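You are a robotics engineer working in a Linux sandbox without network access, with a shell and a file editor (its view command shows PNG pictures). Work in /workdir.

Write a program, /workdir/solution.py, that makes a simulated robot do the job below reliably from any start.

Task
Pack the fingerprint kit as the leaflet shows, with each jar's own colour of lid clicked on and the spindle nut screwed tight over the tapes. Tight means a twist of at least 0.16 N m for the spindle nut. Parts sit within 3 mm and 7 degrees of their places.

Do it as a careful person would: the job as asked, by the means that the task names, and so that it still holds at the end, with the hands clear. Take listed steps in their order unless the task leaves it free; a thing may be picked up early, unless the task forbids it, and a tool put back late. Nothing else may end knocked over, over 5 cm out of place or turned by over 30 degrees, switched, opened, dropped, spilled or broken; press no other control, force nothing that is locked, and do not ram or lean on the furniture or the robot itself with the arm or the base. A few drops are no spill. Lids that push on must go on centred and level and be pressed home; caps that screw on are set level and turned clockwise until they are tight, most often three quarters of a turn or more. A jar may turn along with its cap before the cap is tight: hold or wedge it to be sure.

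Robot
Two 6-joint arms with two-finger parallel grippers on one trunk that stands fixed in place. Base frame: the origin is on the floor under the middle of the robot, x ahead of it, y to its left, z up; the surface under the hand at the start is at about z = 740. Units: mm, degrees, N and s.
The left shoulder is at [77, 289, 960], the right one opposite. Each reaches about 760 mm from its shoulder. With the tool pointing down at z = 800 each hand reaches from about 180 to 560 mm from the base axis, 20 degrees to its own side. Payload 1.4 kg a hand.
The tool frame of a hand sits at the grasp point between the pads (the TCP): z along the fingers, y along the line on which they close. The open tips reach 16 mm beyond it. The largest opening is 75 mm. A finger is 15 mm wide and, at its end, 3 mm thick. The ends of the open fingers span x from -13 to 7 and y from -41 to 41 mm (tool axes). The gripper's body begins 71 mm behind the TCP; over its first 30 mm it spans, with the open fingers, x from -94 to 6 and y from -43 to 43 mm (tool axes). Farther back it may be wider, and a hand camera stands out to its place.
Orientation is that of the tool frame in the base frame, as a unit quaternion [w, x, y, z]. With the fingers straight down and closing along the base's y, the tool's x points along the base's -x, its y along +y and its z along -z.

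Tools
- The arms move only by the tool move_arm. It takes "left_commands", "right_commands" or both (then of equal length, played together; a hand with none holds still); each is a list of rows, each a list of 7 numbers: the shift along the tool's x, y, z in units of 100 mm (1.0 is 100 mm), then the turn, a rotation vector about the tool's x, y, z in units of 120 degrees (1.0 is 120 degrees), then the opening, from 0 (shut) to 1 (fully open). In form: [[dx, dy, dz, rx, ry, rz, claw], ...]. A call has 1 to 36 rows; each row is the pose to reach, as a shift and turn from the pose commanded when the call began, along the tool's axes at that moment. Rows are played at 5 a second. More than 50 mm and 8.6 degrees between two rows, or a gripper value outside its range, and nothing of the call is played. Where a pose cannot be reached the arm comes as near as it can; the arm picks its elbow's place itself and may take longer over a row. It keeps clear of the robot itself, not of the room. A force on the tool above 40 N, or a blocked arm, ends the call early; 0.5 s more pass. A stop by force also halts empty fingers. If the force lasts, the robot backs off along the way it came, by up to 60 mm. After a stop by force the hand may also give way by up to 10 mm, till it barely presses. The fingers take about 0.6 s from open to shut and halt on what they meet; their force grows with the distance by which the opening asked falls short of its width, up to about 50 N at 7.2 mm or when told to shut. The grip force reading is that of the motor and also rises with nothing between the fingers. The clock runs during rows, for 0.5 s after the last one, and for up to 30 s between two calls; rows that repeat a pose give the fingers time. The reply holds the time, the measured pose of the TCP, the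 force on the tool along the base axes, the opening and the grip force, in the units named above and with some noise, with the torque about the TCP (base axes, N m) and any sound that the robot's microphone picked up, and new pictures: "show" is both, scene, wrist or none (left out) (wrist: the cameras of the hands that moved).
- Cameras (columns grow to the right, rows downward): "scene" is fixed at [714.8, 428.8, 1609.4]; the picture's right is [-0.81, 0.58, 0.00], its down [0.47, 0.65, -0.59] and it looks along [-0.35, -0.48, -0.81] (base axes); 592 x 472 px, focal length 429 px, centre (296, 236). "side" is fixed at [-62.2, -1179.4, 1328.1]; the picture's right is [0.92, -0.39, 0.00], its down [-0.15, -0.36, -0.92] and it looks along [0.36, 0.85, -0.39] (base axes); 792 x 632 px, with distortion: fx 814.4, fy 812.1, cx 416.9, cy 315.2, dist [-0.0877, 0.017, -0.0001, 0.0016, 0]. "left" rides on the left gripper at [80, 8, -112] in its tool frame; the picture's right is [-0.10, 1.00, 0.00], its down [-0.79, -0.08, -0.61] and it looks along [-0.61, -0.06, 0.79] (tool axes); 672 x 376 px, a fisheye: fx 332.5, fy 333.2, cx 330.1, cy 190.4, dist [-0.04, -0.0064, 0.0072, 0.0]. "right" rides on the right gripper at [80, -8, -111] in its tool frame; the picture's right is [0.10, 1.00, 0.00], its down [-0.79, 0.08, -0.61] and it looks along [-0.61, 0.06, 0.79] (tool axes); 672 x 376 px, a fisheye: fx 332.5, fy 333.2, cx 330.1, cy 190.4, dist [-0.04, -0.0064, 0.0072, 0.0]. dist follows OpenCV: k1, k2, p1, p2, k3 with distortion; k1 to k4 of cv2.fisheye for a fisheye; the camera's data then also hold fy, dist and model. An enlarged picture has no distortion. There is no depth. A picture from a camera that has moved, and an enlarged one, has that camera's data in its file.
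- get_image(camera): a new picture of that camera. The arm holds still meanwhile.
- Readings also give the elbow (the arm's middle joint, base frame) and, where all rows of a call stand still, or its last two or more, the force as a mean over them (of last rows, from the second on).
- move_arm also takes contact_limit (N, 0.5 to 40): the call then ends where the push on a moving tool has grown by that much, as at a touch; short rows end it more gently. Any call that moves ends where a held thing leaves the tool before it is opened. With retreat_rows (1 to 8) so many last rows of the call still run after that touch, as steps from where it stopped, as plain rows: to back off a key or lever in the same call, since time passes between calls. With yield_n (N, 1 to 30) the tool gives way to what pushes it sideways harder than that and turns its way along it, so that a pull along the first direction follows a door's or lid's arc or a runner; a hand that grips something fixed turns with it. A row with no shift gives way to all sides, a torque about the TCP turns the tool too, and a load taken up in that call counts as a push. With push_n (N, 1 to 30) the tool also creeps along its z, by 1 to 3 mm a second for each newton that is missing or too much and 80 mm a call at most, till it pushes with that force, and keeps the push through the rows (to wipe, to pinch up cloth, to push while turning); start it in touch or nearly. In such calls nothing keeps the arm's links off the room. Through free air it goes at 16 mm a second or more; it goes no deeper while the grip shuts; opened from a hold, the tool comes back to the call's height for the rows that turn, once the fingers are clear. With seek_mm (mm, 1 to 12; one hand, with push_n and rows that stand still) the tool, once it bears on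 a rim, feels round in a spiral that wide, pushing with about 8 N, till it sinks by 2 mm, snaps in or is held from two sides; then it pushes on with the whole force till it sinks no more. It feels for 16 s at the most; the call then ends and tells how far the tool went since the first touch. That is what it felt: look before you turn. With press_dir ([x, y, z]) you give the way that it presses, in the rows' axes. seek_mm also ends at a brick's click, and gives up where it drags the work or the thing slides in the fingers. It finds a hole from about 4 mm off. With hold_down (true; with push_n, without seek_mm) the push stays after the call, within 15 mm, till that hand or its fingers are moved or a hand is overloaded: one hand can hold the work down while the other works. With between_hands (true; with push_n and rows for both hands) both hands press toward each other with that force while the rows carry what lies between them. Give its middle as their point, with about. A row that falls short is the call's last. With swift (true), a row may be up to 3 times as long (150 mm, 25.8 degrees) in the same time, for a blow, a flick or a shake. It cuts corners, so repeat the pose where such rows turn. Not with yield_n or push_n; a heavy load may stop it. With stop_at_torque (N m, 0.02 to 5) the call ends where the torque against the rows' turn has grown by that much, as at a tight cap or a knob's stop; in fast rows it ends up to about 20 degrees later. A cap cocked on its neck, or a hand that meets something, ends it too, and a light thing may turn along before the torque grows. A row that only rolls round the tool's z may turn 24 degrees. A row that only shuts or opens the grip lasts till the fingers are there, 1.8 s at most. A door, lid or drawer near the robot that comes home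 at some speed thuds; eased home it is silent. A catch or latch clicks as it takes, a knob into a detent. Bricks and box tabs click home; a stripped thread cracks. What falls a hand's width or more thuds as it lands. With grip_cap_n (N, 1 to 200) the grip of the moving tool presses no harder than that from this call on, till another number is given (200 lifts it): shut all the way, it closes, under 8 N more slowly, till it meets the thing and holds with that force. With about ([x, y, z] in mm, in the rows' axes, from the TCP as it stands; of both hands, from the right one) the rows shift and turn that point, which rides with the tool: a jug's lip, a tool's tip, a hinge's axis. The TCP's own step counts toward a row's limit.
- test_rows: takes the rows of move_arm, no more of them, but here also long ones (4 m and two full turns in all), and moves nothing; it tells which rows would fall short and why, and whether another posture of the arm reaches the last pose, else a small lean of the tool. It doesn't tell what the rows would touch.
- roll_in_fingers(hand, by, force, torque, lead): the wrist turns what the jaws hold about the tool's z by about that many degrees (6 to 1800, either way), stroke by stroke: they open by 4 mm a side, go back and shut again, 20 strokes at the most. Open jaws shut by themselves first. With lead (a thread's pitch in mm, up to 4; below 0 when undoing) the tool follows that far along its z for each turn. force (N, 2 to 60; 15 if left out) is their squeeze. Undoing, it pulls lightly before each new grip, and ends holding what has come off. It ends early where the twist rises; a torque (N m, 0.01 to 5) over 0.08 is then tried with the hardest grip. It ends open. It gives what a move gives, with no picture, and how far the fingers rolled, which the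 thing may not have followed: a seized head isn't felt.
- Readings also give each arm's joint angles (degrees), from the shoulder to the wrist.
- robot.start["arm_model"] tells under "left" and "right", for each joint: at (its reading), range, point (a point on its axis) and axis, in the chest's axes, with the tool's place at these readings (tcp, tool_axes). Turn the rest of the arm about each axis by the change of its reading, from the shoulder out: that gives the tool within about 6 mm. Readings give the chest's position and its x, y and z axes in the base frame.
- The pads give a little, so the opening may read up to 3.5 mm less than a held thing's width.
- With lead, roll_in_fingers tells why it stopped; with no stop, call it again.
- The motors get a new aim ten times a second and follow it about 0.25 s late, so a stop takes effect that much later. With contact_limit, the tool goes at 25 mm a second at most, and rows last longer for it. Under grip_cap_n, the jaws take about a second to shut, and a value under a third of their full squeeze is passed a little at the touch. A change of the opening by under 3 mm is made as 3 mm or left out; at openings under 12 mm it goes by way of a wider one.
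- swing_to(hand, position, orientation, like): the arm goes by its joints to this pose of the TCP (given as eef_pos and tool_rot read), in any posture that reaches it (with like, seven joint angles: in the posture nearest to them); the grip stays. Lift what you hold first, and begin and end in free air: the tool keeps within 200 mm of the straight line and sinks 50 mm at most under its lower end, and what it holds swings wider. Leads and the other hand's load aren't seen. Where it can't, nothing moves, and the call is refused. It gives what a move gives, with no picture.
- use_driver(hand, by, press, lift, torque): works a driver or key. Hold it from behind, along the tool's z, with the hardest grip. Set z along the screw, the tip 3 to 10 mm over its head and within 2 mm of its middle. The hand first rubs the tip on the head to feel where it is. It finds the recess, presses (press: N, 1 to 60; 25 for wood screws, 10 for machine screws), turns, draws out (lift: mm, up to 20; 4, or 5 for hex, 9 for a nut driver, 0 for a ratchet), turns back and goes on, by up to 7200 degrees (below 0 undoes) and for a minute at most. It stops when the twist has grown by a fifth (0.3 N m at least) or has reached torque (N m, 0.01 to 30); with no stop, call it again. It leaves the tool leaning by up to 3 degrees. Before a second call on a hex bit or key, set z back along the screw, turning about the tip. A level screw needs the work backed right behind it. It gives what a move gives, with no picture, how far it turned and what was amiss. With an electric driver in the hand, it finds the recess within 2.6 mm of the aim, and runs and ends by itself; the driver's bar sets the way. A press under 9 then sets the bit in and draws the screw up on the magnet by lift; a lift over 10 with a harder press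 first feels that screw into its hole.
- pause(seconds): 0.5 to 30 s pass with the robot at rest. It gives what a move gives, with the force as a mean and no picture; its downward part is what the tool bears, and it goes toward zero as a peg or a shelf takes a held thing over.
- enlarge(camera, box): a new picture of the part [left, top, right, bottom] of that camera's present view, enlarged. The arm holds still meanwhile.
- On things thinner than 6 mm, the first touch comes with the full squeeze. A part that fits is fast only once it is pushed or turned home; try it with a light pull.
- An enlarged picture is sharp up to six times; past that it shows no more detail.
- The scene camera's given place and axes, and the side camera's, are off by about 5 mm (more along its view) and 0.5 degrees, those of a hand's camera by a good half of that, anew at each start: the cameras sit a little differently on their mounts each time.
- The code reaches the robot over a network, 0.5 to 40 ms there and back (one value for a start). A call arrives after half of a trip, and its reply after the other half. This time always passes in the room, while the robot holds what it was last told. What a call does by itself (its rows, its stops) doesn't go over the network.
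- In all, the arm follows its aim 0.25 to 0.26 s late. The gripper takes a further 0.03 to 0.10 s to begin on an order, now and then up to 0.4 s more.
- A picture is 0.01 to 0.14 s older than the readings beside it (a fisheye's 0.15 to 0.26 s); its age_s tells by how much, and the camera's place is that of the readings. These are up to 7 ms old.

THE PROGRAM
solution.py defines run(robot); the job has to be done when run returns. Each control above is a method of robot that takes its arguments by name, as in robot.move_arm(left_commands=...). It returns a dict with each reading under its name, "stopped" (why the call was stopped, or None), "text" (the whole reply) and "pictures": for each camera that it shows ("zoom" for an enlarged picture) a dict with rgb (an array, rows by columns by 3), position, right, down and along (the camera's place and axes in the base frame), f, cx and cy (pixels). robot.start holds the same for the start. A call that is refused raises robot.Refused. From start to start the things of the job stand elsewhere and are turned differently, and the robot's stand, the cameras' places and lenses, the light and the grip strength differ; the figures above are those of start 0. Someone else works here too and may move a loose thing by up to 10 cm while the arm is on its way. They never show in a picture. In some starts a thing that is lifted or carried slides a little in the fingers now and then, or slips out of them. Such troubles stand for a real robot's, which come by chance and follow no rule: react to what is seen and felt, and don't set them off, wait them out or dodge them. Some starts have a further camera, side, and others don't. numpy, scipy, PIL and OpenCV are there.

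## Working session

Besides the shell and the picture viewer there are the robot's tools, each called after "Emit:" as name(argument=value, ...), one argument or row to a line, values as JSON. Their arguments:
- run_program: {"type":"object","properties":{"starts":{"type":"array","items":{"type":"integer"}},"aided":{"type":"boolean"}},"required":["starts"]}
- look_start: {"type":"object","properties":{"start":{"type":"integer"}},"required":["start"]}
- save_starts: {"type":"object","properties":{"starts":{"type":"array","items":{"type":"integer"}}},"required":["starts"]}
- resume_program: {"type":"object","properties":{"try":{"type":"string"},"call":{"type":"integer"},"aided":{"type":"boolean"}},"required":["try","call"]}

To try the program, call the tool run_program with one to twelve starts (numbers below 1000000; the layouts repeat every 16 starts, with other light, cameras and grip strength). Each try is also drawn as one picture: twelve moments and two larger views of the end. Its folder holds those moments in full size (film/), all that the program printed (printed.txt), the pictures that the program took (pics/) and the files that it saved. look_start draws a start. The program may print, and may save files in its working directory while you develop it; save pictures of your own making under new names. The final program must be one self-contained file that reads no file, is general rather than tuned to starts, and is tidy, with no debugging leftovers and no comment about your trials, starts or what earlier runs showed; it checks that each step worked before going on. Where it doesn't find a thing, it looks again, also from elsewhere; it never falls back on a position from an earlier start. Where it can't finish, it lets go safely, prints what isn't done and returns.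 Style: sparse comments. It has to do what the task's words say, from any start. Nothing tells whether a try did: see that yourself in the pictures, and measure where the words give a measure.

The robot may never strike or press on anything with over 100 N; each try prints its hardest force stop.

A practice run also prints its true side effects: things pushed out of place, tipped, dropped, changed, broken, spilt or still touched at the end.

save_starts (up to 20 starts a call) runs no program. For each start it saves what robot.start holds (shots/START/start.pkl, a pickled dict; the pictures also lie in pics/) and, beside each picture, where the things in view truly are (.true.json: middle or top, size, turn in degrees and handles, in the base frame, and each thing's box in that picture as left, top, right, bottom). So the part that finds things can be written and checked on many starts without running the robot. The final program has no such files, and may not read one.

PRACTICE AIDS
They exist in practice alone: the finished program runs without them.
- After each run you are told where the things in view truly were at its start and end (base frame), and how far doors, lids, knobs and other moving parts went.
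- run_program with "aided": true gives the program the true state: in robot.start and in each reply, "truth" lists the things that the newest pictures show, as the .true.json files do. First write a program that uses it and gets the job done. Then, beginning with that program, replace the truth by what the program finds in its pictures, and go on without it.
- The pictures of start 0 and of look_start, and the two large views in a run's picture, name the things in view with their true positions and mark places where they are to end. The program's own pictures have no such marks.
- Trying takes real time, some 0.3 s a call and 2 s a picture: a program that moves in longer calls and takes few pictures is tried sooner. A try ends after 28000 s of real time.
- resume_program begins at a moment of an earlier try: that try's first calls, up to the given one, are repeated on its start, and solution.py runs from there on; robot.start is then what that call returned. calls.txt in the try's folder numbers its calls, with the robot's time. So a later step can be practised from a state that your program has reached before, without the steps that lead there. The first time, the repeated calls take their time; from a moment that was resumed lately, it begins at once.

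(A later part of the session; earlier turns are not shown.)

```bash
cd /workdir && cat src/a_geom.py src/b_shapes.py src/c1_track.py
```

```text
"""Packs the fingerprint kit. Units are mm, degrees, N and s; poses are 4x4 matrices."""
from collections import namedtuple
from contextlib import suppress

import cv2
import numpy as np
from numpy.linalg import norm
from scipy.optimize import linear_sum_assignment
from scipy.spatial.transform import Rotation

TABLE, DECK = 740.0, 774.0
SIDES = {'left': 1, 'right': -1}
X, Y, Z = np.eye(3)


class Failure(Exception):
    pass
import time, pickle, os  #DBG
np.set_printoptions(suppress=True, precision=2, linewidth=220)  #DBG
def log(*a):  #DBG
    with open('log.txt', 'a') as f: print(*['%.2f' % v if isinstance(v, (float, np.floating)) else v for v in a], file=f)  #DBG


# ---------------------------------------------------------------- geometry

def unit(v):
    return v / np.maximum(norm(v, axis=-1, keepdims=True), 1e-9)


def rotation(vector):
    v = np.radians(vector)
    angle = norm(v, axis=-1)[..., None, None]
    k = np.cross(np.eye(3), v[..., None, :])
    return np.eye(3) + np.sinc(angle / np.pi) * k + 0.5 * np.sinc(angle / (2 * np.pi)) ** 2 * (k @ k)


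def pose(position=(0, 0, 0), turn=np.eye(3)):
    position = np.asarray(position, float)
    T = np.zeros(np.broadcast_shapes(position.shape[:-1], turn.shape[:-2]) + (4, 4))
    T[..., :3, :3], T[..., :3, 3], T[..., 3, 3] = turn, position, 1
    return T


def spin(axis, angle):
    return pose(turn=rotation(np.multiply.outer(angle, axis)))


def inverse(T):
    back = np.swapaxes(T[..., :3, :3], -1, -2)
    return pose(-(back @ T[..., :3, 3:])[..., 0], back)


def from_twist(d):
    return pose(d[..., :3], rotation(d[..., 3:]))


def to_twist(T):
    turn = Rotation.from_matrix(T[..., :3, :3].reshape(-1, 3, 3)).as_rotvec(degrees=True)
    return np.concatenate([T[..., :3, 3], turn.reshape(T.shape[:-2] + (3,))], -1)


def apply(T, points):
    return points @ np.swapaxes(T[..., :3, :3], -1, -2) + T[..., None, :3, 3]


def moved(T, spheres):
    points = apply(T, spheres[:, :3])
    return np.concatenate([points, np.broadcast_to(spheres[:, 3:], points.shape[:-1] + (1,))], -1)


def locus(T, point):
    return T[:3, :3] @ point + T[:3, 3]


def raised(T, height):
    return pose(np.multiply.outer(height, Z)) @ T


def yaw_of(T):
    return np.degrees(np.arctan2(T[..., 1, 0], T[..., 0, 0]))


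def lean_of(T):
    return np.degrees(np.arccos(np.clip(T[..., 2, 2], -1, 1)))


def wrap(angle, period=360):
    return (angle + period / 2) % period - period / 2


def circle(count):
    angle = (np.arange(count) + 0.5) * 2 * np.pi / count
    return np.stack([np.cos(angle), np.sin(angle), 0 * angle], -1)


def between(a, b, count):
    return np.add(a, np.multiply.outer((np.arange(count) + 0.5) / count, np.subtract(b, a)))


def easing(count):
    pace = np.cumsum(np.minimum(1, 0.4 * np.minimum(np.arange(count) + 1, count - np.arange(count))))
    return pace / pace[-1]


def grid(*axes):
    return np.stack(np.meshgrid(*axes, indexing='ij'), -1).reshape(-1, len(axes)).astype(float)


# ---------------------------------------------------------------- kinematics

DOWN = pose(turn=np.diag([-1.0, 1.0, -1.0]))
JOINT_POINTS = np.array([(0, 0, 0), (20, 0, 0), (20, 0, 264), (265, 0, 324), (265, 0, 250), (265, 0, 250)], float)
JOINT_ZERO = np.array([0, 0, 90, 90, 90, 0], float)
JOINT_LOW = np.array([-110, -60, 17, -87, 15, -117], float)
JOINT_HIGH = np.array([110, 110, 165, 87, 165, 117], float)


def tool_pose(position, heading, pitch):
    """Fingers down, leaning towards the heading by the pitch, and closing along a level line."""
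    return pose(position) @ spin(Z, heading) @ spin(-Y, pitch) @ DOWN


def shoulder(side):
    return np.array([60.0, 300.0 * side, 960.0])


def joint_axes(side):
    return np.array([-side * Z, Y, Y, Y, side * X, side * Z])


def links(side, q):
    """The frames of the six links, each at its joint, and that of the tool."""
    turns = rotation((q - JOINT_ZERO)[..., None] * joint_axes(side))
    frames, T = [], pose(shoulder(side))
    for i, offset in enumerate(np.diff(JOINT_POINTS, axis=0, prepend=0)):
        T = T @ pose(offset, turns[..., i, :, :])
        frames.append(T)
    return frames + [T @ pose([-44, 0, -166.3]) @ DOWN]


def forward(side, q):
    return links(side, q)[-1]


def jacobian(side, q):
    """Columns: the tool's shift and turn, in base axes, for one radian of each joint."""
    *frames, tool = links(side, q)
    axes = np.array([T[:3, :3] @ axis for T, axis in zip(frames, joint_axes(side))])
    return np.vstack([np.cross(axes, tool[:3, 3] - np.array(frames)[:, :3, 3]).T, axes.T])


def backward(side, T):
    """Joint angles for tool poses; NaN where the arm is too short."""
    wrist = T[..., :3, 3] - 166.3 * T[..., :3, 2] - 44 * T[..., :3, 0] - shoulder(side)
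    swing = np.arctan2(wrist[..., 1], wrist[..., 0])
    R = spin(-Z, np.degrees(swing)) @ T @ DOWN
    tip = np.arctan2(R[..., 0, 2], R[..., 2, 2])
    out = np.hypot(wrist[..., 0], wrist[..., 1]) - 20 + 74 * np.sin(tip)
    up = wrist[..., 2] + 74 * np.cos(tip)
    upper, lower = 264, np.hypot(245, 60)
    cosine = (out ** 2 + up ** 2 - upper ** 2 - lower ** 2) / (2 * upper * lower)
    bend = np.arccos(np.where(abs(cosine) <= 1, cosine, np.nan))
    q2 = np.arctan2(out, up) - np.arctan2(lower * np.sin(bend), upper + lower * np.cos(bend))
    q3 = bend + np.arctan2(60, 245)
    q5 = np.pi / 2 - side * np.arcsin(np.clip(R[..., 1, 2], -1, 1))
    q6 = side * np.arctan2(R[..., 1, 0], R[..., 1, 1])
    return np.degrees(np.stack([-side * swing, q2, q3, tip - q2 - q3 + np.pi, q5, q6], -1))


def slack(q):
    """Degrees to the nearest joint limit; negative where the pose is out of reach."""
    return np.nan_to_num(np.minimum(q - JOINT_LOW, JOINT_HIGH - q).min(-1), nan=-99)


# ---------------------------------------------------------------- pictures

class Picture:
    def __init__(self, data):
        self.rgb = data['rgb']
        self.size = np.array(self.rgb.shape[1::-1])
        u, _, vt = np.linalg.svd(np.array([data['right'], data['down'], data['along']], float).T)
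        self.nominal = pose(data['position'], u @ vt)
        self.focal = np.array([data['f'], data.get('fy', data['f'])], float)
        self.centre = np.array([data['cx'], data['cy']]) - 0.5
        self.fisheye = data.get('model') == 'fisheye'
        self.dist = np.resize(np.r_[data.get('dist', []), np.zeros(5)], 5)
        self.linear = cv2.GaussianBlur((self.rgb.astype(np.float32) / 100) ** 1.8, (0, 0), 0.7)

    def project(self, points):
        xy, depth, k = points[..., :2], points[..., 2:], self.dist
        if self.fisheye:
            angle = np.arctan2(norm(xy, axis=-1, keepdims=True), depth)
            m = unit(xy) * angle * np.polyval([k[3], k[2], k[1], k[0], 1], angle ** 2)
        else:
            m = np.clip(xy / np.maximum(depth, 1e-3), -3, 3)
            r2 = np.minimum((m ** 2).sum(-1, keepdims=True), 1.5)
            skew = 2 * m * (m @ k[[3, 2]])[..., None] + r2 * k[[3, 2]]
            m = m * np.polyval([k[4], k[1], k[0], 1], r2) + skew
        return m * self.focal + self.centre

    def holds(self, pixels, margin=3):
        return ((pixels > margin) & (pixels < self.size - 1 - margin)).all(-1)


def sample(image, pixels):
    flat = pixels.reshape(-1, 2).astype(np.float32)
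    rows = np.resize(flat, (len(flat) // 1024 + 1, 1024, 2))
    values = cv2.remap(image, rows, None, cv2.INTER_LINEAR, borderMode=cv2.BORDER_REPLICATE)
    return values.reshape((-1,) + image.shape[2:])[:len(flat)].reshape(pixels.shape[:-1] + image.shape[2:])
from a_geom import *
#MAIN


# ---------------------------------------------------------------- shapes

class Shape:
    """Edges for fitting to pictures, and upright boxes and cylinders for occlusion and collision."""

    def __init__(self):
        self.edges = np.zeros((0, 3, 3))  # point, tangent, direction towards the darker side (or zero)
        self.rods = np.zeros((0, 11))     # point on the axis, axis, free side (or zero), radius, taper
        self.solids = np.zeros((0, 7))    # centre, half sizes, round or not
        self.cores = np.zeros((0, 7))

    def line(self, a, b, spacing=4, dark=(0, 0, 0)):
        points = between(a, b, int(norm(np.subtract(b, a)) / spacing) + 1)
        rows = np.stack(np.broadcast_arrays(points, unit(np.subtract(b, a, dtype=float)), dark), 1)
        self.edges = np.vstack([self.edges, rows])
        return self

    def ring(self, radius, z, at=(0, 0), dark=False):
        out = circle(int(12 + 1.4 * radius))
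        rows = np.stack([radius * out + [*at, z], np.cross(Z, out), -out * dark], 1)
        self.edges = np.vstack([self.edges, rows])
        return self

    def rod(self, a, b, r0, r1, free=(0, 0, 0)):
        length = norm(np.subtract(b, a))
        ends = [[*end, *np.subtract(b, a) / length, *free, radius, (r1 - r0) / length] for end, radius in ((a, r0), (b, r1))]
        self.rods = np.vstack([self.rods, between(*ends, int(length / 3) + 1)])
        return self

    def solid(self, centre, half, is_round=False, core=None):
        self.solids = np.vstack([self.solids, [*centre, *half, is_round]])
        if core is not None:
            self.cores = np.vstack([self.cores, [*centre, *np.subtract(core, 0.3), is_round]])
        return self

    def lathe(self, profile, rings, at=(0, 0)):
        for (r0, z0), (r1, z1) in zip(profile, profile[1:]):
            if z1 - z0 > 3:
                self.rod((*at, z0), (*at, z1), r0, r1)
            if z1 > z0:
                wide, slim, half = max(r0, r1), min(r0, r1), (z1 - z0) / 2
                self.solid((*at, z0 + half), (wide, wide, half), True, (slim, slim, half + 0.25))
        for radius, z in rings:
            self.ring(radius, z, at)
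        return self

    def box(self, low, high, bevel=0.0, spacing=4):
        low, high = np.add(low, bevel), np.subtract(high, bevel)
        corners = grid(*zip(low, high))
        for i, j in grid(range(8), range(8)).astype(int):
            if i < j and (corners[i] != corners[j]).sum() == 1:
                step = 2 * unit(corners[j] - corners[i])
                if bevel:
                    free = unit(np.sign((corners[i] + corners[j] - low - high).round(3)))
                    self.rod(corners[i] + step, corners[j] - step, bevel, bevel, free)
                else:
                    self.line(corners[i] + step, corners[j] - step, spacing)
        half = (high - low) / 2
        return self.solid(low + half, half + bevel, core=half + 0.7 * bevel)

    @property
    def spheres(self):
        return np.vstack([np.pad(self.edges[::3, 0], ((0, 0), (0, 1))), self.rods[::3, [0, 1, 2, 9]]])

    def outline(self, eye):
        centre, axis, free, radius, taper = np.hsplit(self.rods, [3, 6, 9, 10])
        along = ((eye - centre) * axis).sum(1, keepdims=True)
        across = eye - centre - along * axis
        cosine = (radius + taper * along) / np.maximum(norm(across, axis=1, keepdims=True), 1e-6)
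        rows = [self.edges]
        for sign in (1, -1):
            out = cosine * unit(across) + sign * np.sqrt(np.maximum(1 - cosine ** 2, 0)) * np.cross(axis, unit(across))
            exists = (abs(cosine[:, 0]) < 1) & (((out - 0.7 * free) * free).sum(1) >= 0)
            rows.append(np.stack([centre + radius * out, axis + taper * out, 0 * out], 1)[exists])
        rows = np.vstack(rows)
        return rows[~Solids([(pose(), self.cores)]).hide(eye, rows[:, 0])]


class Solids:
    def __init__(self, groups):
        groups = [(T, rows) for T, rows in groups if len(rows)]
        self.frames = np.vstack([np.zeros((0, 4, 4))] + [T @ pose(rows[:, :3]) for T, rows in groups])
        rows = np.vstack([np.zeros((0, 7))] + [rows for _, rows in groups])
        self.half, self.is_round = rows[:, 3:6], rows[:, 6] > 0

    def hide(self, eye, points, margin=0.0):
        """Which points lie behind or inside a solid."""
        frames = inverse(self.frames)
        start = apply(frames, np.atleast_2d(eye))
        way = apply(frames, points) - start + 1e-9
        half = (self.half + [margin, margin, 0])[:, None]
        t0, t1 = (-half - start) / way, (half - start) / way
        near, far = np.minimum(t0, t1).max(-1), np.maximum(t0, t1).min(-1)
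        a, b = (way[..., :2] ** 2).sum(-1), (way * start)[..., :2].sum(-1)
        root = np.sqrt(np.maximum(b * b - a * ((start[..., :2] ** 2).sum(-1) - half[..., 0] ** 2), 0))
        near = np.where(self.is_round[:, None], np.maximum(near, (-b - root) / a), near)
        far = np.where(self.is_round[:, None], np.minimum(far, (-b + root) / a), far)
        return ((near < far) & (near < 1) & (far > 0)).any(0)

    def distance(self, points, limit=60.0):
        flat = points.reshape(-1, 3)
        best = np.full(len(flat), float(limit))
        for T, half, is_round in zip(self.frames, self.half, self.is_round):
            near = np.flatnonzero((abs(flat - T[:3, 3]) < abs(T[:3, :3]) @ half + limit).all(1))
            local = abs((flat[near] - T[:3, 3]) @ T[:3, :3])
            if is_round:
                local[:, 0], local[:, 1] = np.hypot(local[:, 0], local[:, 1]), -1e3
            gap = local - half
            best[near] = np.minimum(best[near], norm(np.maximum(gap, 0), axis=1) + np.minimum(gap.max(1), 0))
        return best.reshape(points.shape[:-1])


def caddy_shape():
    shape = Shape().box((-170, -80, TABLE - DECK), (170, 80, 0), spacing=7)
    shape.edges = shape.edges[shape.edges[:, 0, 2] > TABLE - DECK + 1]
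    for x, radius in ((-140, 6.75), (-98, 6.75), (-56, 6.75), (-5, 12.75), (53, 19.75)):
        shape.ring(radius, 0, (x, 42), dark=True)
    shape.ring(27, 0, (-125, -40), dark=True).ring(27, 0, (-60, -40)).ring(27, 0, (5, -40))
    shape.ring(22.8, 0, (-60, -40), dark=True)
    for x, sign in grid((66, 104, 142), (1, -1)):
        shape.line((x + sign * 8.75, -67, 0), (x + sign * 8.75, -13, 0), dark=-sign * X)
        shape.line((x - 7, sign * 28.75 - 40, 0), (x + 7, sign * 28.75 - 40, 0), dark=-sign * Y)
    return shape.lathe([(12, 0), (12, 47), (9, 50), (3, 50), (3, 61.3), (2.3, 62)], [(12, 47), (9, 50), (2.3, 62)], (125, 40))


def finger_shape(opening):
    outer = [(6.5, 2.5, 13.3), (6.9, 3.6, 5.9), (6.7, 5.2, -3.2), (7.1, 6.8, -13), (7.7, 8.9, -19.5), (7.8, 12.5, -28.4),
             (8.2, 19.7, -46.4)]
    inner = [(-1.8, 0, 15.8), (-4.7, -0.2, 14.8), (-12.3, -0.2, 7), (-17.7, -0.1, 0.9), (-27, 0.4, -9.6), (-41.3, 1.4, -25.7)]
    slices = [(-8, 3, 11, 16), (-15, 4, 4, 11), (-24, 5.5, -6, 4), (-37, 9, -20, -6), (-55, 16, -38, -20), (-94, 23, -71, -38)]
    shape = Shape().solid((-42, 0, -86), (52, 45, 15))
    for sign in (1, -1):
        for line in (outer, inner) if opening > 30 else (outer,):
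            points = np.add(line, opening / 2 * Y) * [1, sign, 1]
                shape.line(a, b, 2.5)
        for back, thick, low, high in slices:
            centre = ((back + 7.5) / 2, sign * (opening + thick) / 2, (low + high) / 2)
            shape.solid(centre, ((7.5 - back) / 2, thick / 2, (high - low) / 2))
    return shape


CADDY = caddy_shape()
JAR = Shape().lathe([(21, 0), (21, 36), (18, 36), (18, 45), (17, 46)], [(21, 1.5), (21, 23), (21, 35.7), (18, 45), (15.9, 46)])
LID = Shape().lathe([(22.4, 0), (22.4, 13), (21, 15)], [(22.4, 0), (21, 15)])
CARD = Shape().box((-8, -28, 0), (8, 28, 66), bevel=1.3)
INK = Shape().box((-8, -27.6, 0), (8, 27.6, 66), bevel=1.3)
TAPE = Shape().lathe([(27, 0), (27, 24)], [(27, 0), (27, 24), (14.7, 24), (12.9, 24)])
NUT = Shape().lathe([(18, 0), (18, 16), (16, 18)], [(18, 0), (16, 18)])
TORCH = Shape().lathe([(11.9, 0), (11.9, 62), (14.4, 68), (14.4, 86)], [(11.9, 1), (14.4, 86), (12, 86)])
LOUPE = Shape().lathe([(19, 0), (19, 26), (16, 29), (16, 44)], [(19, 1.4), (19, 26), (16, 44), (12.9, 44)])
BRUSH = Shape().lathe([(6, 0), (6, 82), (6.5, 82), (6.5, 98), (7, 98), (9.5, 113), (12, 128), (12, 128.2), (8, 134)],
                      [(6, 1), (6.5, 82), (7, 98), (12, 128), (8, 134)])
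WAND = Shape().lathe([(6, 0), (6, 82), (7.9, 82), (7.9, 101), (7, 102)], [(6, 1), (7.9, 82), (7, 102)])
BRUSH_RACK = Shape().box((-80, -25, 0), (80, 25, 26))
CARD_RACK = Shape().box((-75, -40, 0), (75, 40, 20))
LEAFLET = Shape().box((0, -109, 0), (2, 311, 300), spacing=12).box((-0.2, -73, 11), (0, 73, 80), spacing=7)
LEAFLET.solid((60, 101, 150), (58, 200, 150))
FURNITURE = Shape().solid((500, 0, TABLE - 50), (600, 1500, 50)).solid((40, 0, 830), (120, 430, 30))
FURNITURE.solid((0, 0, 1200), (45, 45, 400), True).solid((60, 300, 920), (50, 50, 70), True).solid((60, -300, 920), (50, 50, 70), True)
from b_shapes import *
#MAIN


# ---------------------------------------------------------------- fitting shapes to pictures

STEP = 1e-3
NUDGES = from_twist(np.vstack([np.zeros(6), STEP * np.eye(6)]))


def image_edges(picture, T, rows):
    """Pixels of the edge points and their normals, which point to the darker side where that is known."""
    points = rows[:, 0]
    pixels, ahead, aside = picture.project(apply(T, np.stack([points, points + 0.1 * rows[:, 1], points + 0.1 * rows[:, 2]])))
    normals = unit(ahead - pixels)[:, ::-1] * [-1, 1]
    return pixels, np.where(((aside - pixels) * normals).sum(1, keepdims=True) < 0, -normals, normals)


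def pixel_rates(picture, T, points):
    pixels = picture.project(apply(T @ NUDGES, points))
    return np.moveaxis(pixels[1:] - pixels[0], 0, -1) / STEP


def contrast(before, after, darkens):
    step = before - after
    size = np.where(darkens, np.maximum(step.mean(-1), 0), norm(step, axis=-1) / 1.7)
    return size, ((before + after).mean(-1) / 2 + 0.03) ** -0.6


def find_edges(picture, pixels, normals, darkens, reach):
    """Offsets along the normals to the likeliest edges, and how strong those are."""
    offsets = np.arange(-np.ceil(reach) - 1.5, np.ceil(reach) + 1.6, 0.5)
    line = pixels[:, None] + normals[:, None] * offsets[:, None]
    aside = 1.5 * (normals[:, None, ::-1] * [-1, 1])
    values = sample(picture.linear, np.stack([line - aside, line, line + aside])).mean(0)
    size, gain = contrast(values[:, :-4], values[:, 4:], darkens[:, None])
    offsets = offsets[3:-3]
    peak = (size[:, 1:-1] >= size[:, 2:]) & (size[:, 1:-1] > size[:, :-2])
    strength = np.where(peak, (size * gain)[:, 1:-1], 0)
    j = (np.sqrt(strength) * np.exp(-(offsets / reach) ** 2)).argmax(1)
    i = np.arange(len(j))
    a, b, c = size[i, j], size[i, j + 1], size[i, j + 2]
    return offsets[j] + np.clip(0.25 * (a - c) / np.minimum(a - 2 * b + c, -1e-9), -0.5, 0.5), strength[i, j]


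def best_shift(picture, pixels, normals, darkens, spread):
    """The shift in the picture, within the given covariance, that lays most edge points on edges."""
    reach = np.minimum(3.5 * np.sqrt(np.diag(spread)), 200) + 1
    step = max(1.0, np.sqrt(reach.prod()) / 14)
    shift, score = np.zeros(2), 0
    image = picture.linear if step < 2.5 else cv2.GaussianBlur(picture.linear, (0, 0), step / 2.5)
    for step, reach, image in ((step, reach, image), (max(1.0, step / 3), np.full(2, step), picture.linear)):
        shifts = shift + grid(*[step * np.arange(-n, n + 1) for n in (reach / step).astype(int)])
        spots = pixels + shifts[:, None]
        size, gain = contrast(*sample(image, np.stack([spots - step * normals, spots + step * normals])), darkens)
        scores = (np.minimum(size * gain, 0.35) / 0.35 * picture.holds(spots)).mean(1)
        scores -= 0.006 * (shifts @ np.linalg.inv(spread + np.eye(2)) * shifts).sum(1)
        shift, score = shifts[scores.argmax()], scores.max()
    return shift, score


class Fit:
    """The pose of a shape in a picture, starting from a guess with a known covariance in the shape's frame."""

    FAINT = 0.05

    def __init__(self, picture, shape, guess, spread, others):
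        self.picture, self.shape, self.guess, self.others = picture, shape, guess, others
        self.spread = spread + 1e-8 * np.eye(6)
        self.pose, self.hits, self.count, self.share, self.surprise = guess, (), 0, 0.0, 0.0
        rows = self.visible(guess)
        self.size = len(rows)
        if len(rows) >= 12:
            self.refine(self.search(rows[::len(rows) // 120 + 1]))

    def visible(self, T):
        rows = self.shape.outline(inverse(T)[:3, 3])
        points = apply(T, rows[:, 0])
        keep = self.picture.holds(self.picture.project(points)) & (points[:, 2] > 20)
        return rows[keep][~self.others.hide(np.zeros(3), points[keep], 1.5)]

    def search(self, rows):
        rates = pixel_rates(self.picture, self.guess, rows[:, 0])
        mean_rate = rates.mean(0)
        shift_spread = mean_rate @ self.spread @ mean_rate.T
        gain = self.spread @ mean_rate.T @ np.linalg.inv(shift_spread + 0.01 * np.eye(2))
        rest = self.spread - gain @ mean_rate @ self.spread
        warp = np.sqrt(np.einsum('nai,ij,naj', rates, rest, rates) / len(rows))
        draws = np.random.default_rng(0).multivariate_normal(np.zeros(6), rest, int(min(40, warp ** 2 / 2)) + 1, check_valid='ignore')
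        draws[0] = 0
        found = []
        for draw in draws:
            edges = image_edges(self.picture, self.guess @ from_twist(draw), rows)
            shift, score = best_shift(self.picture, *edges, rows[:, 2].any(1), shift_spread)
            found.append((score, draw, edges[0] + shift))
        _, state, target = max(found, key=lambda item: item[0])
        for _ in range(2):
            state = state + gain @ (target - image_edges(self.picture, self.guess @ from_twist(state), rows)[0]).mean(0)
        self.reach = np.clip(2 + 1.5 * warp, 3, 12)
        return state

    def refine(self, state):
        prior = np.linalg.inv(self.spread)
        for reach in np.geomspace(self.reach, 2, 3 + int(self.reach / 3)):
            T = self.guess @ from_twist(state)
            rows = self.visible(T)
            if len(rows) < 12:
                return
            pixels, normals = image_edges(self.picture, T, rows)
            offsets, strength = find_edges(self.picture, pixels, normals, rows[:, 2].any(1), reach)
            rates = np.einsum('na,nai->ni', normals, pixel_rates(self.picture, T, rows[:, 0]))
            noise = np.hypot(0.25, 0.1 * norm(rates[:, :3], axis=1))
            trust = np.clip(strength / self.FAINT - 0.7, 0, 1) * min(1, 40 / len(rows)) / noise ** 2
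            step = np.zeros(6)
            for scale in (reach / 2, reach / 3, reach / 4, reach / 4):
                weights = trust / (1 + ((offsets - rates @ step) / np.maximum(scale, 1.3 * noise)) ** 2) ** 1.5
                self.information = rates.T @ (weights[:, None] * rates)
                step = np.linalg.solve(self.information + prior, rates.T @ (weights * offsets) - prior @ state)
            state = to_twist(from_twist(state) @ from_twist(step))
        misses = offsets - rates @ step
        self.pose, self.pull = self.guess @ from_twist(state), rates.T @ (weights * misses)
        self.rows, self.hits = rows, (abs(misses) < 2.5 * noise) & (strength > self.FAINT)
        self.count, self.share = self.hits.sum(), self.hits.mean()
        self.surprise = np.sqrt(state @ prior @ state)

    @property
    def score(self):
        return len(self.hits) * (self.share - 0.4)


class Belief:
    """One Gaussian over the errors of the arms and cameras and the poses of all things."""

    def __init__(self):
        self.mean, self.cov = np.zeros(0), np.zeros((0, 0))

    def add(self, sigma):
        block = slice(len(self.mean), len(self.mean) + len(sigma))
        self.mean, self.cov = np.pad(self.mean, (0, len(sigma))), np.pad(self.cov, (0, len(sigma)))
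        self.fade(block, 0, sigma)
        return block

    def fade(self, block, keep, sigma):
        keep = np.broadcast_to(keep, len(sigma))
        self.mean[block] *= keep
        self.cov[block] *= keep[:, None]
        self.cov[:, block] *= keep
        self.cov[block, block] += np.diag((1 - keep ** 2) * np.square(sigma))

    def loosen(self, block, sigma):
        self.cov[block, block] += np.diag(np.square(sigma))

    def linearise(self, function, origin=None):
        poses = function(self.mean + np.vstack([0 * self.mean, STEP * np.eye(len(self.mean))]))
        twists = to_twist(inverse(poses[0] if origin is None else origin) @ poses)
        return poses[0], twists[0], (twists[1:] - twists[0]).T / STEP

    def predict(self, function):
        T, _, rates = self.linearise(function)
        return T, rates @ self.cov @ rates.T

    def update(self, function, seen, information, pull=np.zeros(6)):
        start = self.mean
        for _ in range(5):
            _, miss, rates = self.linearise(function, seen)
            gain = self.cov @ rates.T @ np.linalg.inv(np.eye(6) + information @ rates @ self.cov @ rates.T)
            before, self.mean = self.mean, start + gain @ (pull - information @ (miss + rates @ (start - self.mean)))
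            if abs(rates @ (self.mean - before)).max() < 0.5:
                break
        self.cov = self.cov - gain @ information @ rates @ self.cov
        self.cov = (self.cov + self.cov.T) / 2
```

```bash
cd /workdir && cat src/c2_detect.py src/d_arm.py
```

```text
from c1_track import *
#MAIN


# ---------------------------------------------------------------- finding things by colour

WOOD, GLARE, GREEN, BLACK, WHITE, RED, ORANGE, BLUE, PURPLE, YELLOW, BRASS, HIDDEN = range(12)
COLOURS = np.array([  # warmth, magenta and brightness against the table's, then their spreads
    (0.02, -0.02, -0.05, 0.11, 0.05, 0.45), (-0.16, 0.01, 0.45, 0.07, 0.04, 0.3), (-0.35, -0.115, 0.3, 0.08, 0.035, 0.35),
    (-0.36, 0.02, -0.7, 0.1, 0.06, 0.5), (-0.34, -0.01, 0.7, 0.08, 0.035, 0.35), (0.5, 0.7, -0.4, 0.25, 0.2, 0.55),
    (0.56, 0.08, -0.45, 0.17, 0.09, 0.45), (-0.85, 0.04, -0.15, 0.15, 0.07, 0.4), (-0.4, 0.8, -0.9, 0.2, 0.28, 0.4),
    (0.04, -0.22, 0.6, 0.09, 0.05, 0.22), (0.35, -0.33, -0.15, 0.25, 0.1, 0.5)], np.float32)
OPPONENTS = np.array([(0.707, 0, -0.707), (0.707, -1.414, 0.707), (0.333, 0.333, 0.333)], np.float32).T
WORK_LOW, WORK_HIGH = np.array([178, -620]), np.array([800, 600])


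class View:
    """A picture taken from a known place, as a map of colour names."""

    def __init__(self, picture, place, robot_solids):
        self.picture, self.eye, self.to_camera = picture, place[:3, 3], inverse(place)
        shades = np.log(cv2.GaussianBlur(picture.rgb.astype(np.float32), (0, 0), 0.8) + 6) @ OPPONENTS
        shades -= self.table_shade(shades)
        cost = [(((shades - mean) / spread) ** 2).sum(-1) + 2 * np.log(spread.prod()) for mean, spread in COLOURS.reshape(-1, 2, 3)]
        self.names = np.pad(np.argmin(cost, 0).astype(np.uint8)[1:-1, 1:-1], 1, constant_values=HIDDEN)
        self.cover(robot_solids)

    def cover(self, solids):
        for T, half in zip(solids.frames, solids.half):
            cuts = np.linspace(-1, 1, int(half[1] / 50) + 2)
            for span in zip(cuts, cuts[1:]):
                corners = apply(self.to_camera @ T, grid((-1, 0, 1), span, (-1, 0, 1)) * (half + 4))
                if corners[:, 2].max() > 20:
                    hull = cv2.convexHull(self.picture.project(corners[corners[:, 2] > 0]).round().astype(np.int32))
                    cv2.fillConvexPoly(self.names, hull, HIDDEN)

    def table_shade(self, shades):
        pixels = self.picture.project(apply(self.to_camera, grid(range(200, 800, 6), range(-500, 550, 6), [TABLE])))
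        found = sample(shades, np.vstack([pixels[self.picture.holds(pixels)], self.picture.centre]))
        shade = np.array([0.4, -0.02, 0])
        for _ in range(4):
            weights = np.exp(-(((found - shade)[:, :2] / [0.1, 0.06]) ** 2).sum(1)) + 1e-9
            shade = weights @ found / weights.sum()
        return shade.astype(np.float32)

    def colours(self, points):
        local = apply(self.to_camera, points)
        u, v = np.moveaxis(np.clip(self.picture.project(local).round(), 0, self.picture.size - 1).astype(int), -1, 0)
        names = np.where(local[..., 2] > 20, self.names[v, u], HIDDEN)
        return names, (names != HIDDEN) * np.minimum(1, self.picture.focal[0] / norm(local, axis=-1)) ** 2


class Patch:
    """The part of a thing that has one colour, as an upright box or cylinder."""

    def __init__(self, colour, half, bottom, top, is_round=True):
        self.colour, self.centre, self.half = colour, (bottom + top) / 2 * Z, np.array([*half, (top - bottom) / 2])
        self.body = Solids([(pose(), Shape().solid(self.centre, self.half, is_round).solids)])
        self.step = np.clip(np.median(self.half) / 3, 4, 16)
        lattice = np.outer(np.arange(100), 1.22074 ** -np.arange(1, 4)) % 1
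        self.points = self.centre + (2 * lattice - 1) * (self.half + 2.5 * self.step)

    def match(self, views, poses):
        """How much more of the patch's outline has its colour than of what lies around it."""
        points, sums = apply(poses, self.points), np.zeros((2, 2, len(poses)))
        for view in views:
            names, weights = view.colours(points)
            if weights.any():
                eyes = np.repeat(apply(inverse(poses), view.eye[None]), len(self.points), 1)
                inside = self.body.hide(eyes.reshape(-1, 3), (3 * self.points - 2 * eyes).reshape(-1, 3)).reshape(names.shape)
                weights = weights * np.array([inside, ~inside])
                sums += [(weights * (names == self.colour)).sum(-1), weights.sum(-1)]
        return sums[0, 0] / (sums[1, 0] + 6) - (sums[0, 1] + 6) / (sums[1, 1] + 12)

    def spots(self, views, height, low, high, taken):
        xs, ys = np.arange(low[0], high[0], self.step), np.arange(low[1], high[1], self.step)
        spots, total, weight = grid(xs, ys, [height]), 0, 0.1
        for names, weights in (view.colours(spots) for view in views):
            total, weight = total + weights * (names == self.colour), weight + weights
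        share = (total / weight).reshape(len(xs), len(ys))
        peaks = cv2.blur(share, (3, 3)) - cv2.blur(share, (int(4 * self.half.max() / self.step) | 1,) * 2)
        order = np.argsort(-np.where(taken.distance(spots, 5) > 3, peaks.ravel(), -1))
        return spots[order[:250]]

    def search(self, views, rest, yaws, low, high, taken):
        """The likeliest poses, each the resting pose turned and shifted on the level, with their scores."""
        centre = apply(rest, self.centre[None])[0]
        spots = self.spots(views, centre[2], low, high, taken)[::1 + len(yaws) // 4]
        place = lambda rows: pose(rows[:, :3]) @ spin(Z, rows[:, 3]) @ pose(-centre) @ rest
        rows = np.array([(*spot, yaw) for spot in spots for yaw in yaws])
        scores, found = self.match(views, place(rows)), []
        while len(rows) and len(found) < 4:
            best = rows[scores.argmax()]
            apart = norm(rows[:, :2] - best[:2], axis=1) > 6 * self.step
            rows, scores = rows[apart], scores[apart]
            moves = grid(*[(-self.step, 0, self.step)] * 2, [0], (-6, 0, 6) if len(yaws) > 1 else [0])
            for scale in (1, 1, 0.5, 0.25):
                near = self.match(views, place(best + scale * moves))
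                best = best + scale * moves[near.argmax()]
            found.append((near.max() * (best[0] > WORK_LOW[0]), place(best[None])[0]))
        return sorted(found, key=lambda item: -item[0])
from c2_detect import *
#MAIN


# ---------------------------------------------------------------- the arms

FRICTION = np.array([0.04, 0.3, 0.15, 0.55, 0.4, 0.45])
STIFFNESS = np.array([5.2, 6.1, 4.5, 0.38, 0.18, 0.16])
BACKLASH = np.array([0.137, 0.055, 0.015, 0.08, 0.04, 0.04])
SAG = np.array([0, 0.035, 0.045, 0.3, 0.6, 0])
WANDER = np.array([0.05, 0.06, 0.06, 0.09, 0.09, 0.09])
FOOTING = np.array([0, 0, -3, 0, -1.0, 0])
PARKED = np.array([-35, -35, 115, 70, 90, 0], float)
OPEN = 75.0
PAD = np.array([-0.5, 0, 11])
BODY = Solids([(pose(), FURNITURE.solids[1:])])
FINGER = np.array([  # spheres: x, z, radius
    (5, 14.5, 1.5), (-0.5, 14.5, 1.5), (-6, 10, 2), (5, 8, 2), (-12, 4, 2.3), (4.5, 1, 2.5), (-4, 2, 2.5), (-19, -3, 2.8),
    (4, -7, 3.2), (-8, -8, 3), (-25, -11, 3.5), (3.5, -15, 4), (-10, -17, 4), (-33, -21, 5), (2, -24, 5.5), (-15, -27, 6),
    (-42, -31, 7), (0, -35, 8), (-20, -38, 8.5), (-55, -42, 8), (-3, -48, 11), (-25, -52, 11), (-48, -52, 10), (-68, -49, 9),
    (-86, -51, 9)])
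HAND = np.vstack([grid(range(-84, 0, 20), (-33, -11, 11, 33), [-70], [11]), grid([-44], [0], (-100, -130, -160), [30]),
                  (-85, 0, -95, 18), grid(range(0, 70, 15), [0], [-120], [9]),
                  moved(pose((85, 0, -115)) @ spin(Y, -37), grid(*[(-5.5, 5.5)] * 3, [7]))])
LIMBS = {1: grid([0], [0], range(135, 270, 65), [42]), 2: np.c_[between((0, 0, 30), (245, 0, 60), 5), np.full(5, 36)],
         3: np.array([(0, 0, 0, 38), (50, 0, -74, 38), (78, 0, -74, 34)])}


def limb_spheres(side, q):
    frames = links(side, q)
    return np.concatenate([moved(frames[i], spheres) for i, spheres in LIMBS.items()], -2)


def hand_spheres(side, opening):
    x, z, radius = FINGER.T
    hand = HAND + np.outer(HAND[:, 0] >= 0, [0, 8 * side, 0, 0])
    return np.vstack([np.c_[x, sign * (opening / 2 + radius), z, radius] for sign in (1, -1)] + [hand])


class Arm:
    """Moves one arm, and learns how its true pose differs from what its motors read."""

    def __init__(self, robot, belief, name):
        self.robot, self.belief, self.name, self.side = robot, belief, name, SIDES[name]
        self.errors = belief.add(np.r_[0.8, 0.7, 0.7, 3.5, 3, 3, 0.02 + BACKLASH / 4, 0.03 + SAG / 4])
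        self.wander = belief.add(WANDER)
        self.base = belief.add([13, 7, 4, 0.3, 0.5, 0.5])
        self.mount = belief.add([3, 3, 3, 0.3, 0.3, 0.3])
        self.leads = np.array([-FRICTION, FRICTION])
        self.play, self.q, self.opening, self.load, self.heard = np.zeros(6), None, OPEN, None, ''
        self.snags = []  # tool poses near which something went wrong
        self.read(robot.start)
        self.command = forward(self.side, self.q)
        self.eye = inverse(self.command) @ Picture(robot.start['pictures'][name]).nominal

    def read(self, reply, path=()):
        get = lambda key: np.array(reply[f'{self.name}_{key}'])
        q = get('joint angles')[[0, 1, 3, 4, 5, 6]]
        T, turn = forward(self.side, q), Rotation.from_quat(np.roll(get('tool_rot'), -1))
        miss = np.r_[get('eef_pos') - T[:3, 3], (turn * Rotation.from_matrix(T[:3, :3].T)).as_rotvec(degrees=True)]
        rates = jacobian(self.side, q) * np.repeat([np.pi / 180, 1], 3)[:, None]
        q = q + np.linalg.solve(rates.T @ rates + np.eye(6), rates.T @ miss)
        if self.q is not None:
            steps = np.diff(np.vstack([self.q, *path, q]), axis=0)
            for step in steps:
                self.play = np.clip(self.play + step / 0.15, -1, 1)
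            self.belief.fade(self.wander, np.exp(-abs(steps).sum(0) / 10 - abs(steps).sum() / 100), WANDER)
        self.q, self.width = q, float(get('gripper_width'))
        self.force, self.torque = get('force'), get('ft_torque')
        self.heard += str(reply.get('heard') or '')
        self.clock = reply['clock']  #DBG

    def offsets(self, x, q):
        """True joint angles less their readings: zero errors, play, sag, and a shift of the arm's foot that fades at full stretch."""
        *frames, tool = links(self.side, q)
        reach = np.hypot(*np.moveaxis(np.array(frames + [tool])[..., :2, 3] - shoulder(self.side)[:2], -1, 0))
        hand = (reach[4] + reach[6]) / 2
        weight = np.stack([0 * hand, 11 * reach[2] + 9 * reach[3] + 13 * hand - 33 * reach[1],
                           9 * (reach[3] - reach[2]) + 13 * (hand - reach[2]), 12 * (hand - reach[3]),
                           700 * np.cos(np.radians(q[..., 4])), 0 * hand], -1) / 1000
        zero, play, sag = np.split(x[..., self.errors], 3, -1)
        nudge = pose(shoulder(self.side)) @ from_twist(0.01 * (FOOTING + x[..., self.base])) @ pose(-shoulder(self.side))
        shift = 100 * (backward(self.side, nudge @ tool) - q)
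        shift *= 8.6 / np.maximum(abs(shift).max(-1, keepdims=True), 8.6)
        return zero + (play - BACKLASH) * self.play + (sag + SAG) * weight + shift + x[..., self.wander]

    def locate(self, x, q=None):
        q = self.q if q is None else q
        return forward(self.side, q + self.offsets(x, q))

    def camera(self, x, picture):
        return self.locate(x) @ self.eye @ from_twist(x[..., self.mount])

    @property
    def pose(self):
        return self.locate(self.belief.mean)

    def solids(self, whole=True):
        """What hides things from a camera; the hand's own sees only the fingers."""
        groups = [(self.pose, finger_shape(self.width).solids)]
        if whole:
            limbs = limb_spheres(self.side, backward(self.side, self.pose))
            spheres = np.vstack([limbs, moved(self.pose, hand_spheres(self.side, 0)[-17:])])
            groups.append((pose(), np.c_[spheres[:, [0, 1, 2, 3, 3, 3]], np.ones(len(spheres))]))
        return groups

    def solve(self, T):
        """The readings at which the tool truly has these poses."""
        q = true = backward(self.side, T)
        for _ in range(6):
            q = true - self.offsets(self.belief.mean, q)
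        return q

    def leeway(self, q):
        """Room to the joint limits and to the robot's body; the robot enforces both on its readings."""
        spheres = moved(forward(self.side, q), hand_spheres(self.side, 90))
        spheres[..., -8:, 3] += 15  # the camera
        return np.minimum(slack(q), (BODY.distance(spheres[..., :3], 60) - spheres[..., 3]).min(-1) - 4)

    def send(self, path, opening=None, hold=0, **options):
        """Plays one row for each set of joint angles; returns why the arm stopped short, if it did."""
        self.opening = self.opening if opening is None else float(np.clip(opening, 0, OPEN))
        path = np.vstack([path] + [path[-1]] * hold)
        if not np.isfinite(path).all():
            raise Failure('a pose is out of reach')
        for part in np.array_split(path, (len(path) + 35) // 36):
            poses = forward(self.side, part)
            rows = np.c_[to_twist(inverse(self.command) @ poses) / np.repeat([100, 120], 3), np.full(len(part), self.opening / OPEN)]
            reply = self.robot.move_arm(**{f'{self.name}_commands': rows.tolist()}, **options)
            extra = {k: v for k, v in reply.items() if v and not k.startswith(('left', 'right', 'chest', 'clock', 'pictures', 'text'))}; lines = [l for l in reply['text'].split('\n') if not l.startswith(('left_', 'right_', 'chest', 'clock')) and 'joints allow' not in l]  #DBG
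            if extra or lines: log('    REPLY', extra, lines)  #DBG
            if reply['stopped'] or 'out of reach' in reply['text']:
                self.read(reply)
                self.command = forward(self.side, self.q)
                return reply['stopped'] or 'out of reach'
            self.read(reply, part[:-hold - 3])
            self.command = poses[-1]
        return ''

    @property
    def aim(self):
        return backward(self.side, self.command)

    def sync(self):
        """Gives the last command anew, since a stop of either arm shifts the commands of both."""
        position, turn = self.command[:3, 3], np.roll(Rotation.from_matrix(self.command[:3, :3]).as_quat(), 1)
        with suppress(self.robot.Refused):
            self.read(self.robot.swing_to(hand=self.name, position=position.tolist(), orientation=turn.tolist(),
                                          like=np.insert(self.aim, 2, 0).tolist()))
            return  #DBG
        log('    SYNC REFUSED')  #DBG

    def follow(self, *legs, speed=1.0, **options):
        """Runs through legs of joint angles, easing in and out, and leading each joint by its friction at the end."""
        rows = self.aim[None]
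        for leg in legs:
            path = np.vstack([rows[-1], leg])
            if not np.isfinite(path).all():
                raise Failure('a pose is out of reach')
            path = np.vstack([np.linspace(a, b, 8, endpoint=False) for a, b in zip(path, path[1:])] + [path[-1]])
            poses = forward(self.side, path)
            steps = to_twist(inverse(poses[:-1]) @ poses[1:])
            clock = np.r_[0, np.cumsum(np.maximum(norm(steps[:, :3], axis=1) / 44, norm(steps[:, 3:], axis=1) / 7.2) / speed + 1e-6)]
            moments = easing(int(clock[-1]) + 3) * clock[-1]
            rows = np.vstack([rows, np.array([np.interp(moments, clock, joint) for joint in path.T]).T])
        rows[-1] += self.lead(rows[-1] - rows[-3])
        return self.send(rows[1:], **options)

    def slide(self, T, point=np.zeros(3), step=12, hold=2, **options):
        """A straight move that brings a point of the tool to its place; wrist joints that are nearly right stay put."""
        start, goal = self.pose, self.solve(T)
        still = abs(goal - self.q) < [0, 0, 0, 0, 0.6, 0.6]
        near = self.locate(self.belief.mean, np.where(still, self.q, goal))
        way = to_twist(inverse(start) @ pose(locus(T, point) - locus(near, point)) @ near)
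        count = int(max(norm(way[:3]), 5 * norm(way[3:])) / step) + 3 if np.isfinite(way).all() else 1
        path = self.solve(start @ from_twist(np.outer(easing(count), way)))
        self.goal = np.where(still, self.q, path[-1])
        return self.send(path + np.where(still, self.aim - path[-1], self.lead(path[-1] - self.q)), hold=hold, **options)

    def lead(self, change):
        share = np.clip(change / 0.06, -1, 1)
        return self.leads.mean(0) + share * (self.leads[1] - self.leads[0]) / 2

    def lower(self, T, point=np.zeros(3), tolerance=np.inf):
        """Comes down to a pose in free air, anew if it lands too far aside, and learns how far the joints trail."""
        for attempt in range(4):
            if attempt:
                self.slide(raised(T, 8), point, hold=0)
                self.sync()
            start = self.q
            if self.slide(T, point):
                raise Failure('the arm was stopped on its way down')
            for j in np.flatnonzero(abs(self.goal - start) > 0.4):
                self.leads[int(self.goal[j] > start[j]), j] += 0.2 * np.clip(self.goal[j] - self.q[j], -0.3, 0.3)
            miss = locus(self.pose, point) - locus(T, point)
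            log('    lower', miss, 'dq', self.goal - start, 'err', self.goal - self.q)  #DBG
            if norm(miss[:2]) < tolerance and abs(miss[2]) < 2 * tolerance:
                return
        if norm(miss) > 2.5 * tolerance:
            raise Failure('the hand does not get to its place')

    def bear(self, force=np.zeros(3), torque=np.zeros(3), point=np.zeros(3), rows=1, **options):
        """Aims each joint beyond its reading by as much as gives this force and torque at a point of the tool."""
        rates = jacobian(self.side, backward(self.side, self.pose))
        effort = rates.T @ np.r_[force / 1000, torque + np.cross(self.pose[:3, :3] @ point, force) / 1000]
        return self.send(np.linspace(self.aim, self.q + effort / STIFFNESS, rows + 1)[1:], **options)

    def rise(self, height):
        """Goes straight up, as far as the arm reaches."""
        poses = raised(self.pose, np.arange(height, 0, -5))
        reachable = self.leeway(self.solve(poses)) > min(0, self.leeway(self.q)) - 1
        if reachable.any():
            self.slide(poses[reachable.argmax()])

    def seek(self):
        """Feels round for a hole under the held thing."""
        self.send(self.aim[None], hold=2, push_n=8, seek_mm=4, press_dir=(-self.command[2, :3]).tolist())
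        self.command = forward(self.side, self.q)
        self.sync()

    def twist(self, poses, torque):
        """Turns through the poses; returns whether the torque ended that early."""
        path = self.solve(poses)
        return 'torque' in self.send(path + self.lead(path[-1] - path[-2]), hold=1, stop_at_torque=torque)

    def squeeze(self, force):
        self.send(self.aim[None], 0, hold=2, grip_cap_n=force)

    def open(self, opening):
        self.send(self.aim[None], opening, hold=2)
```

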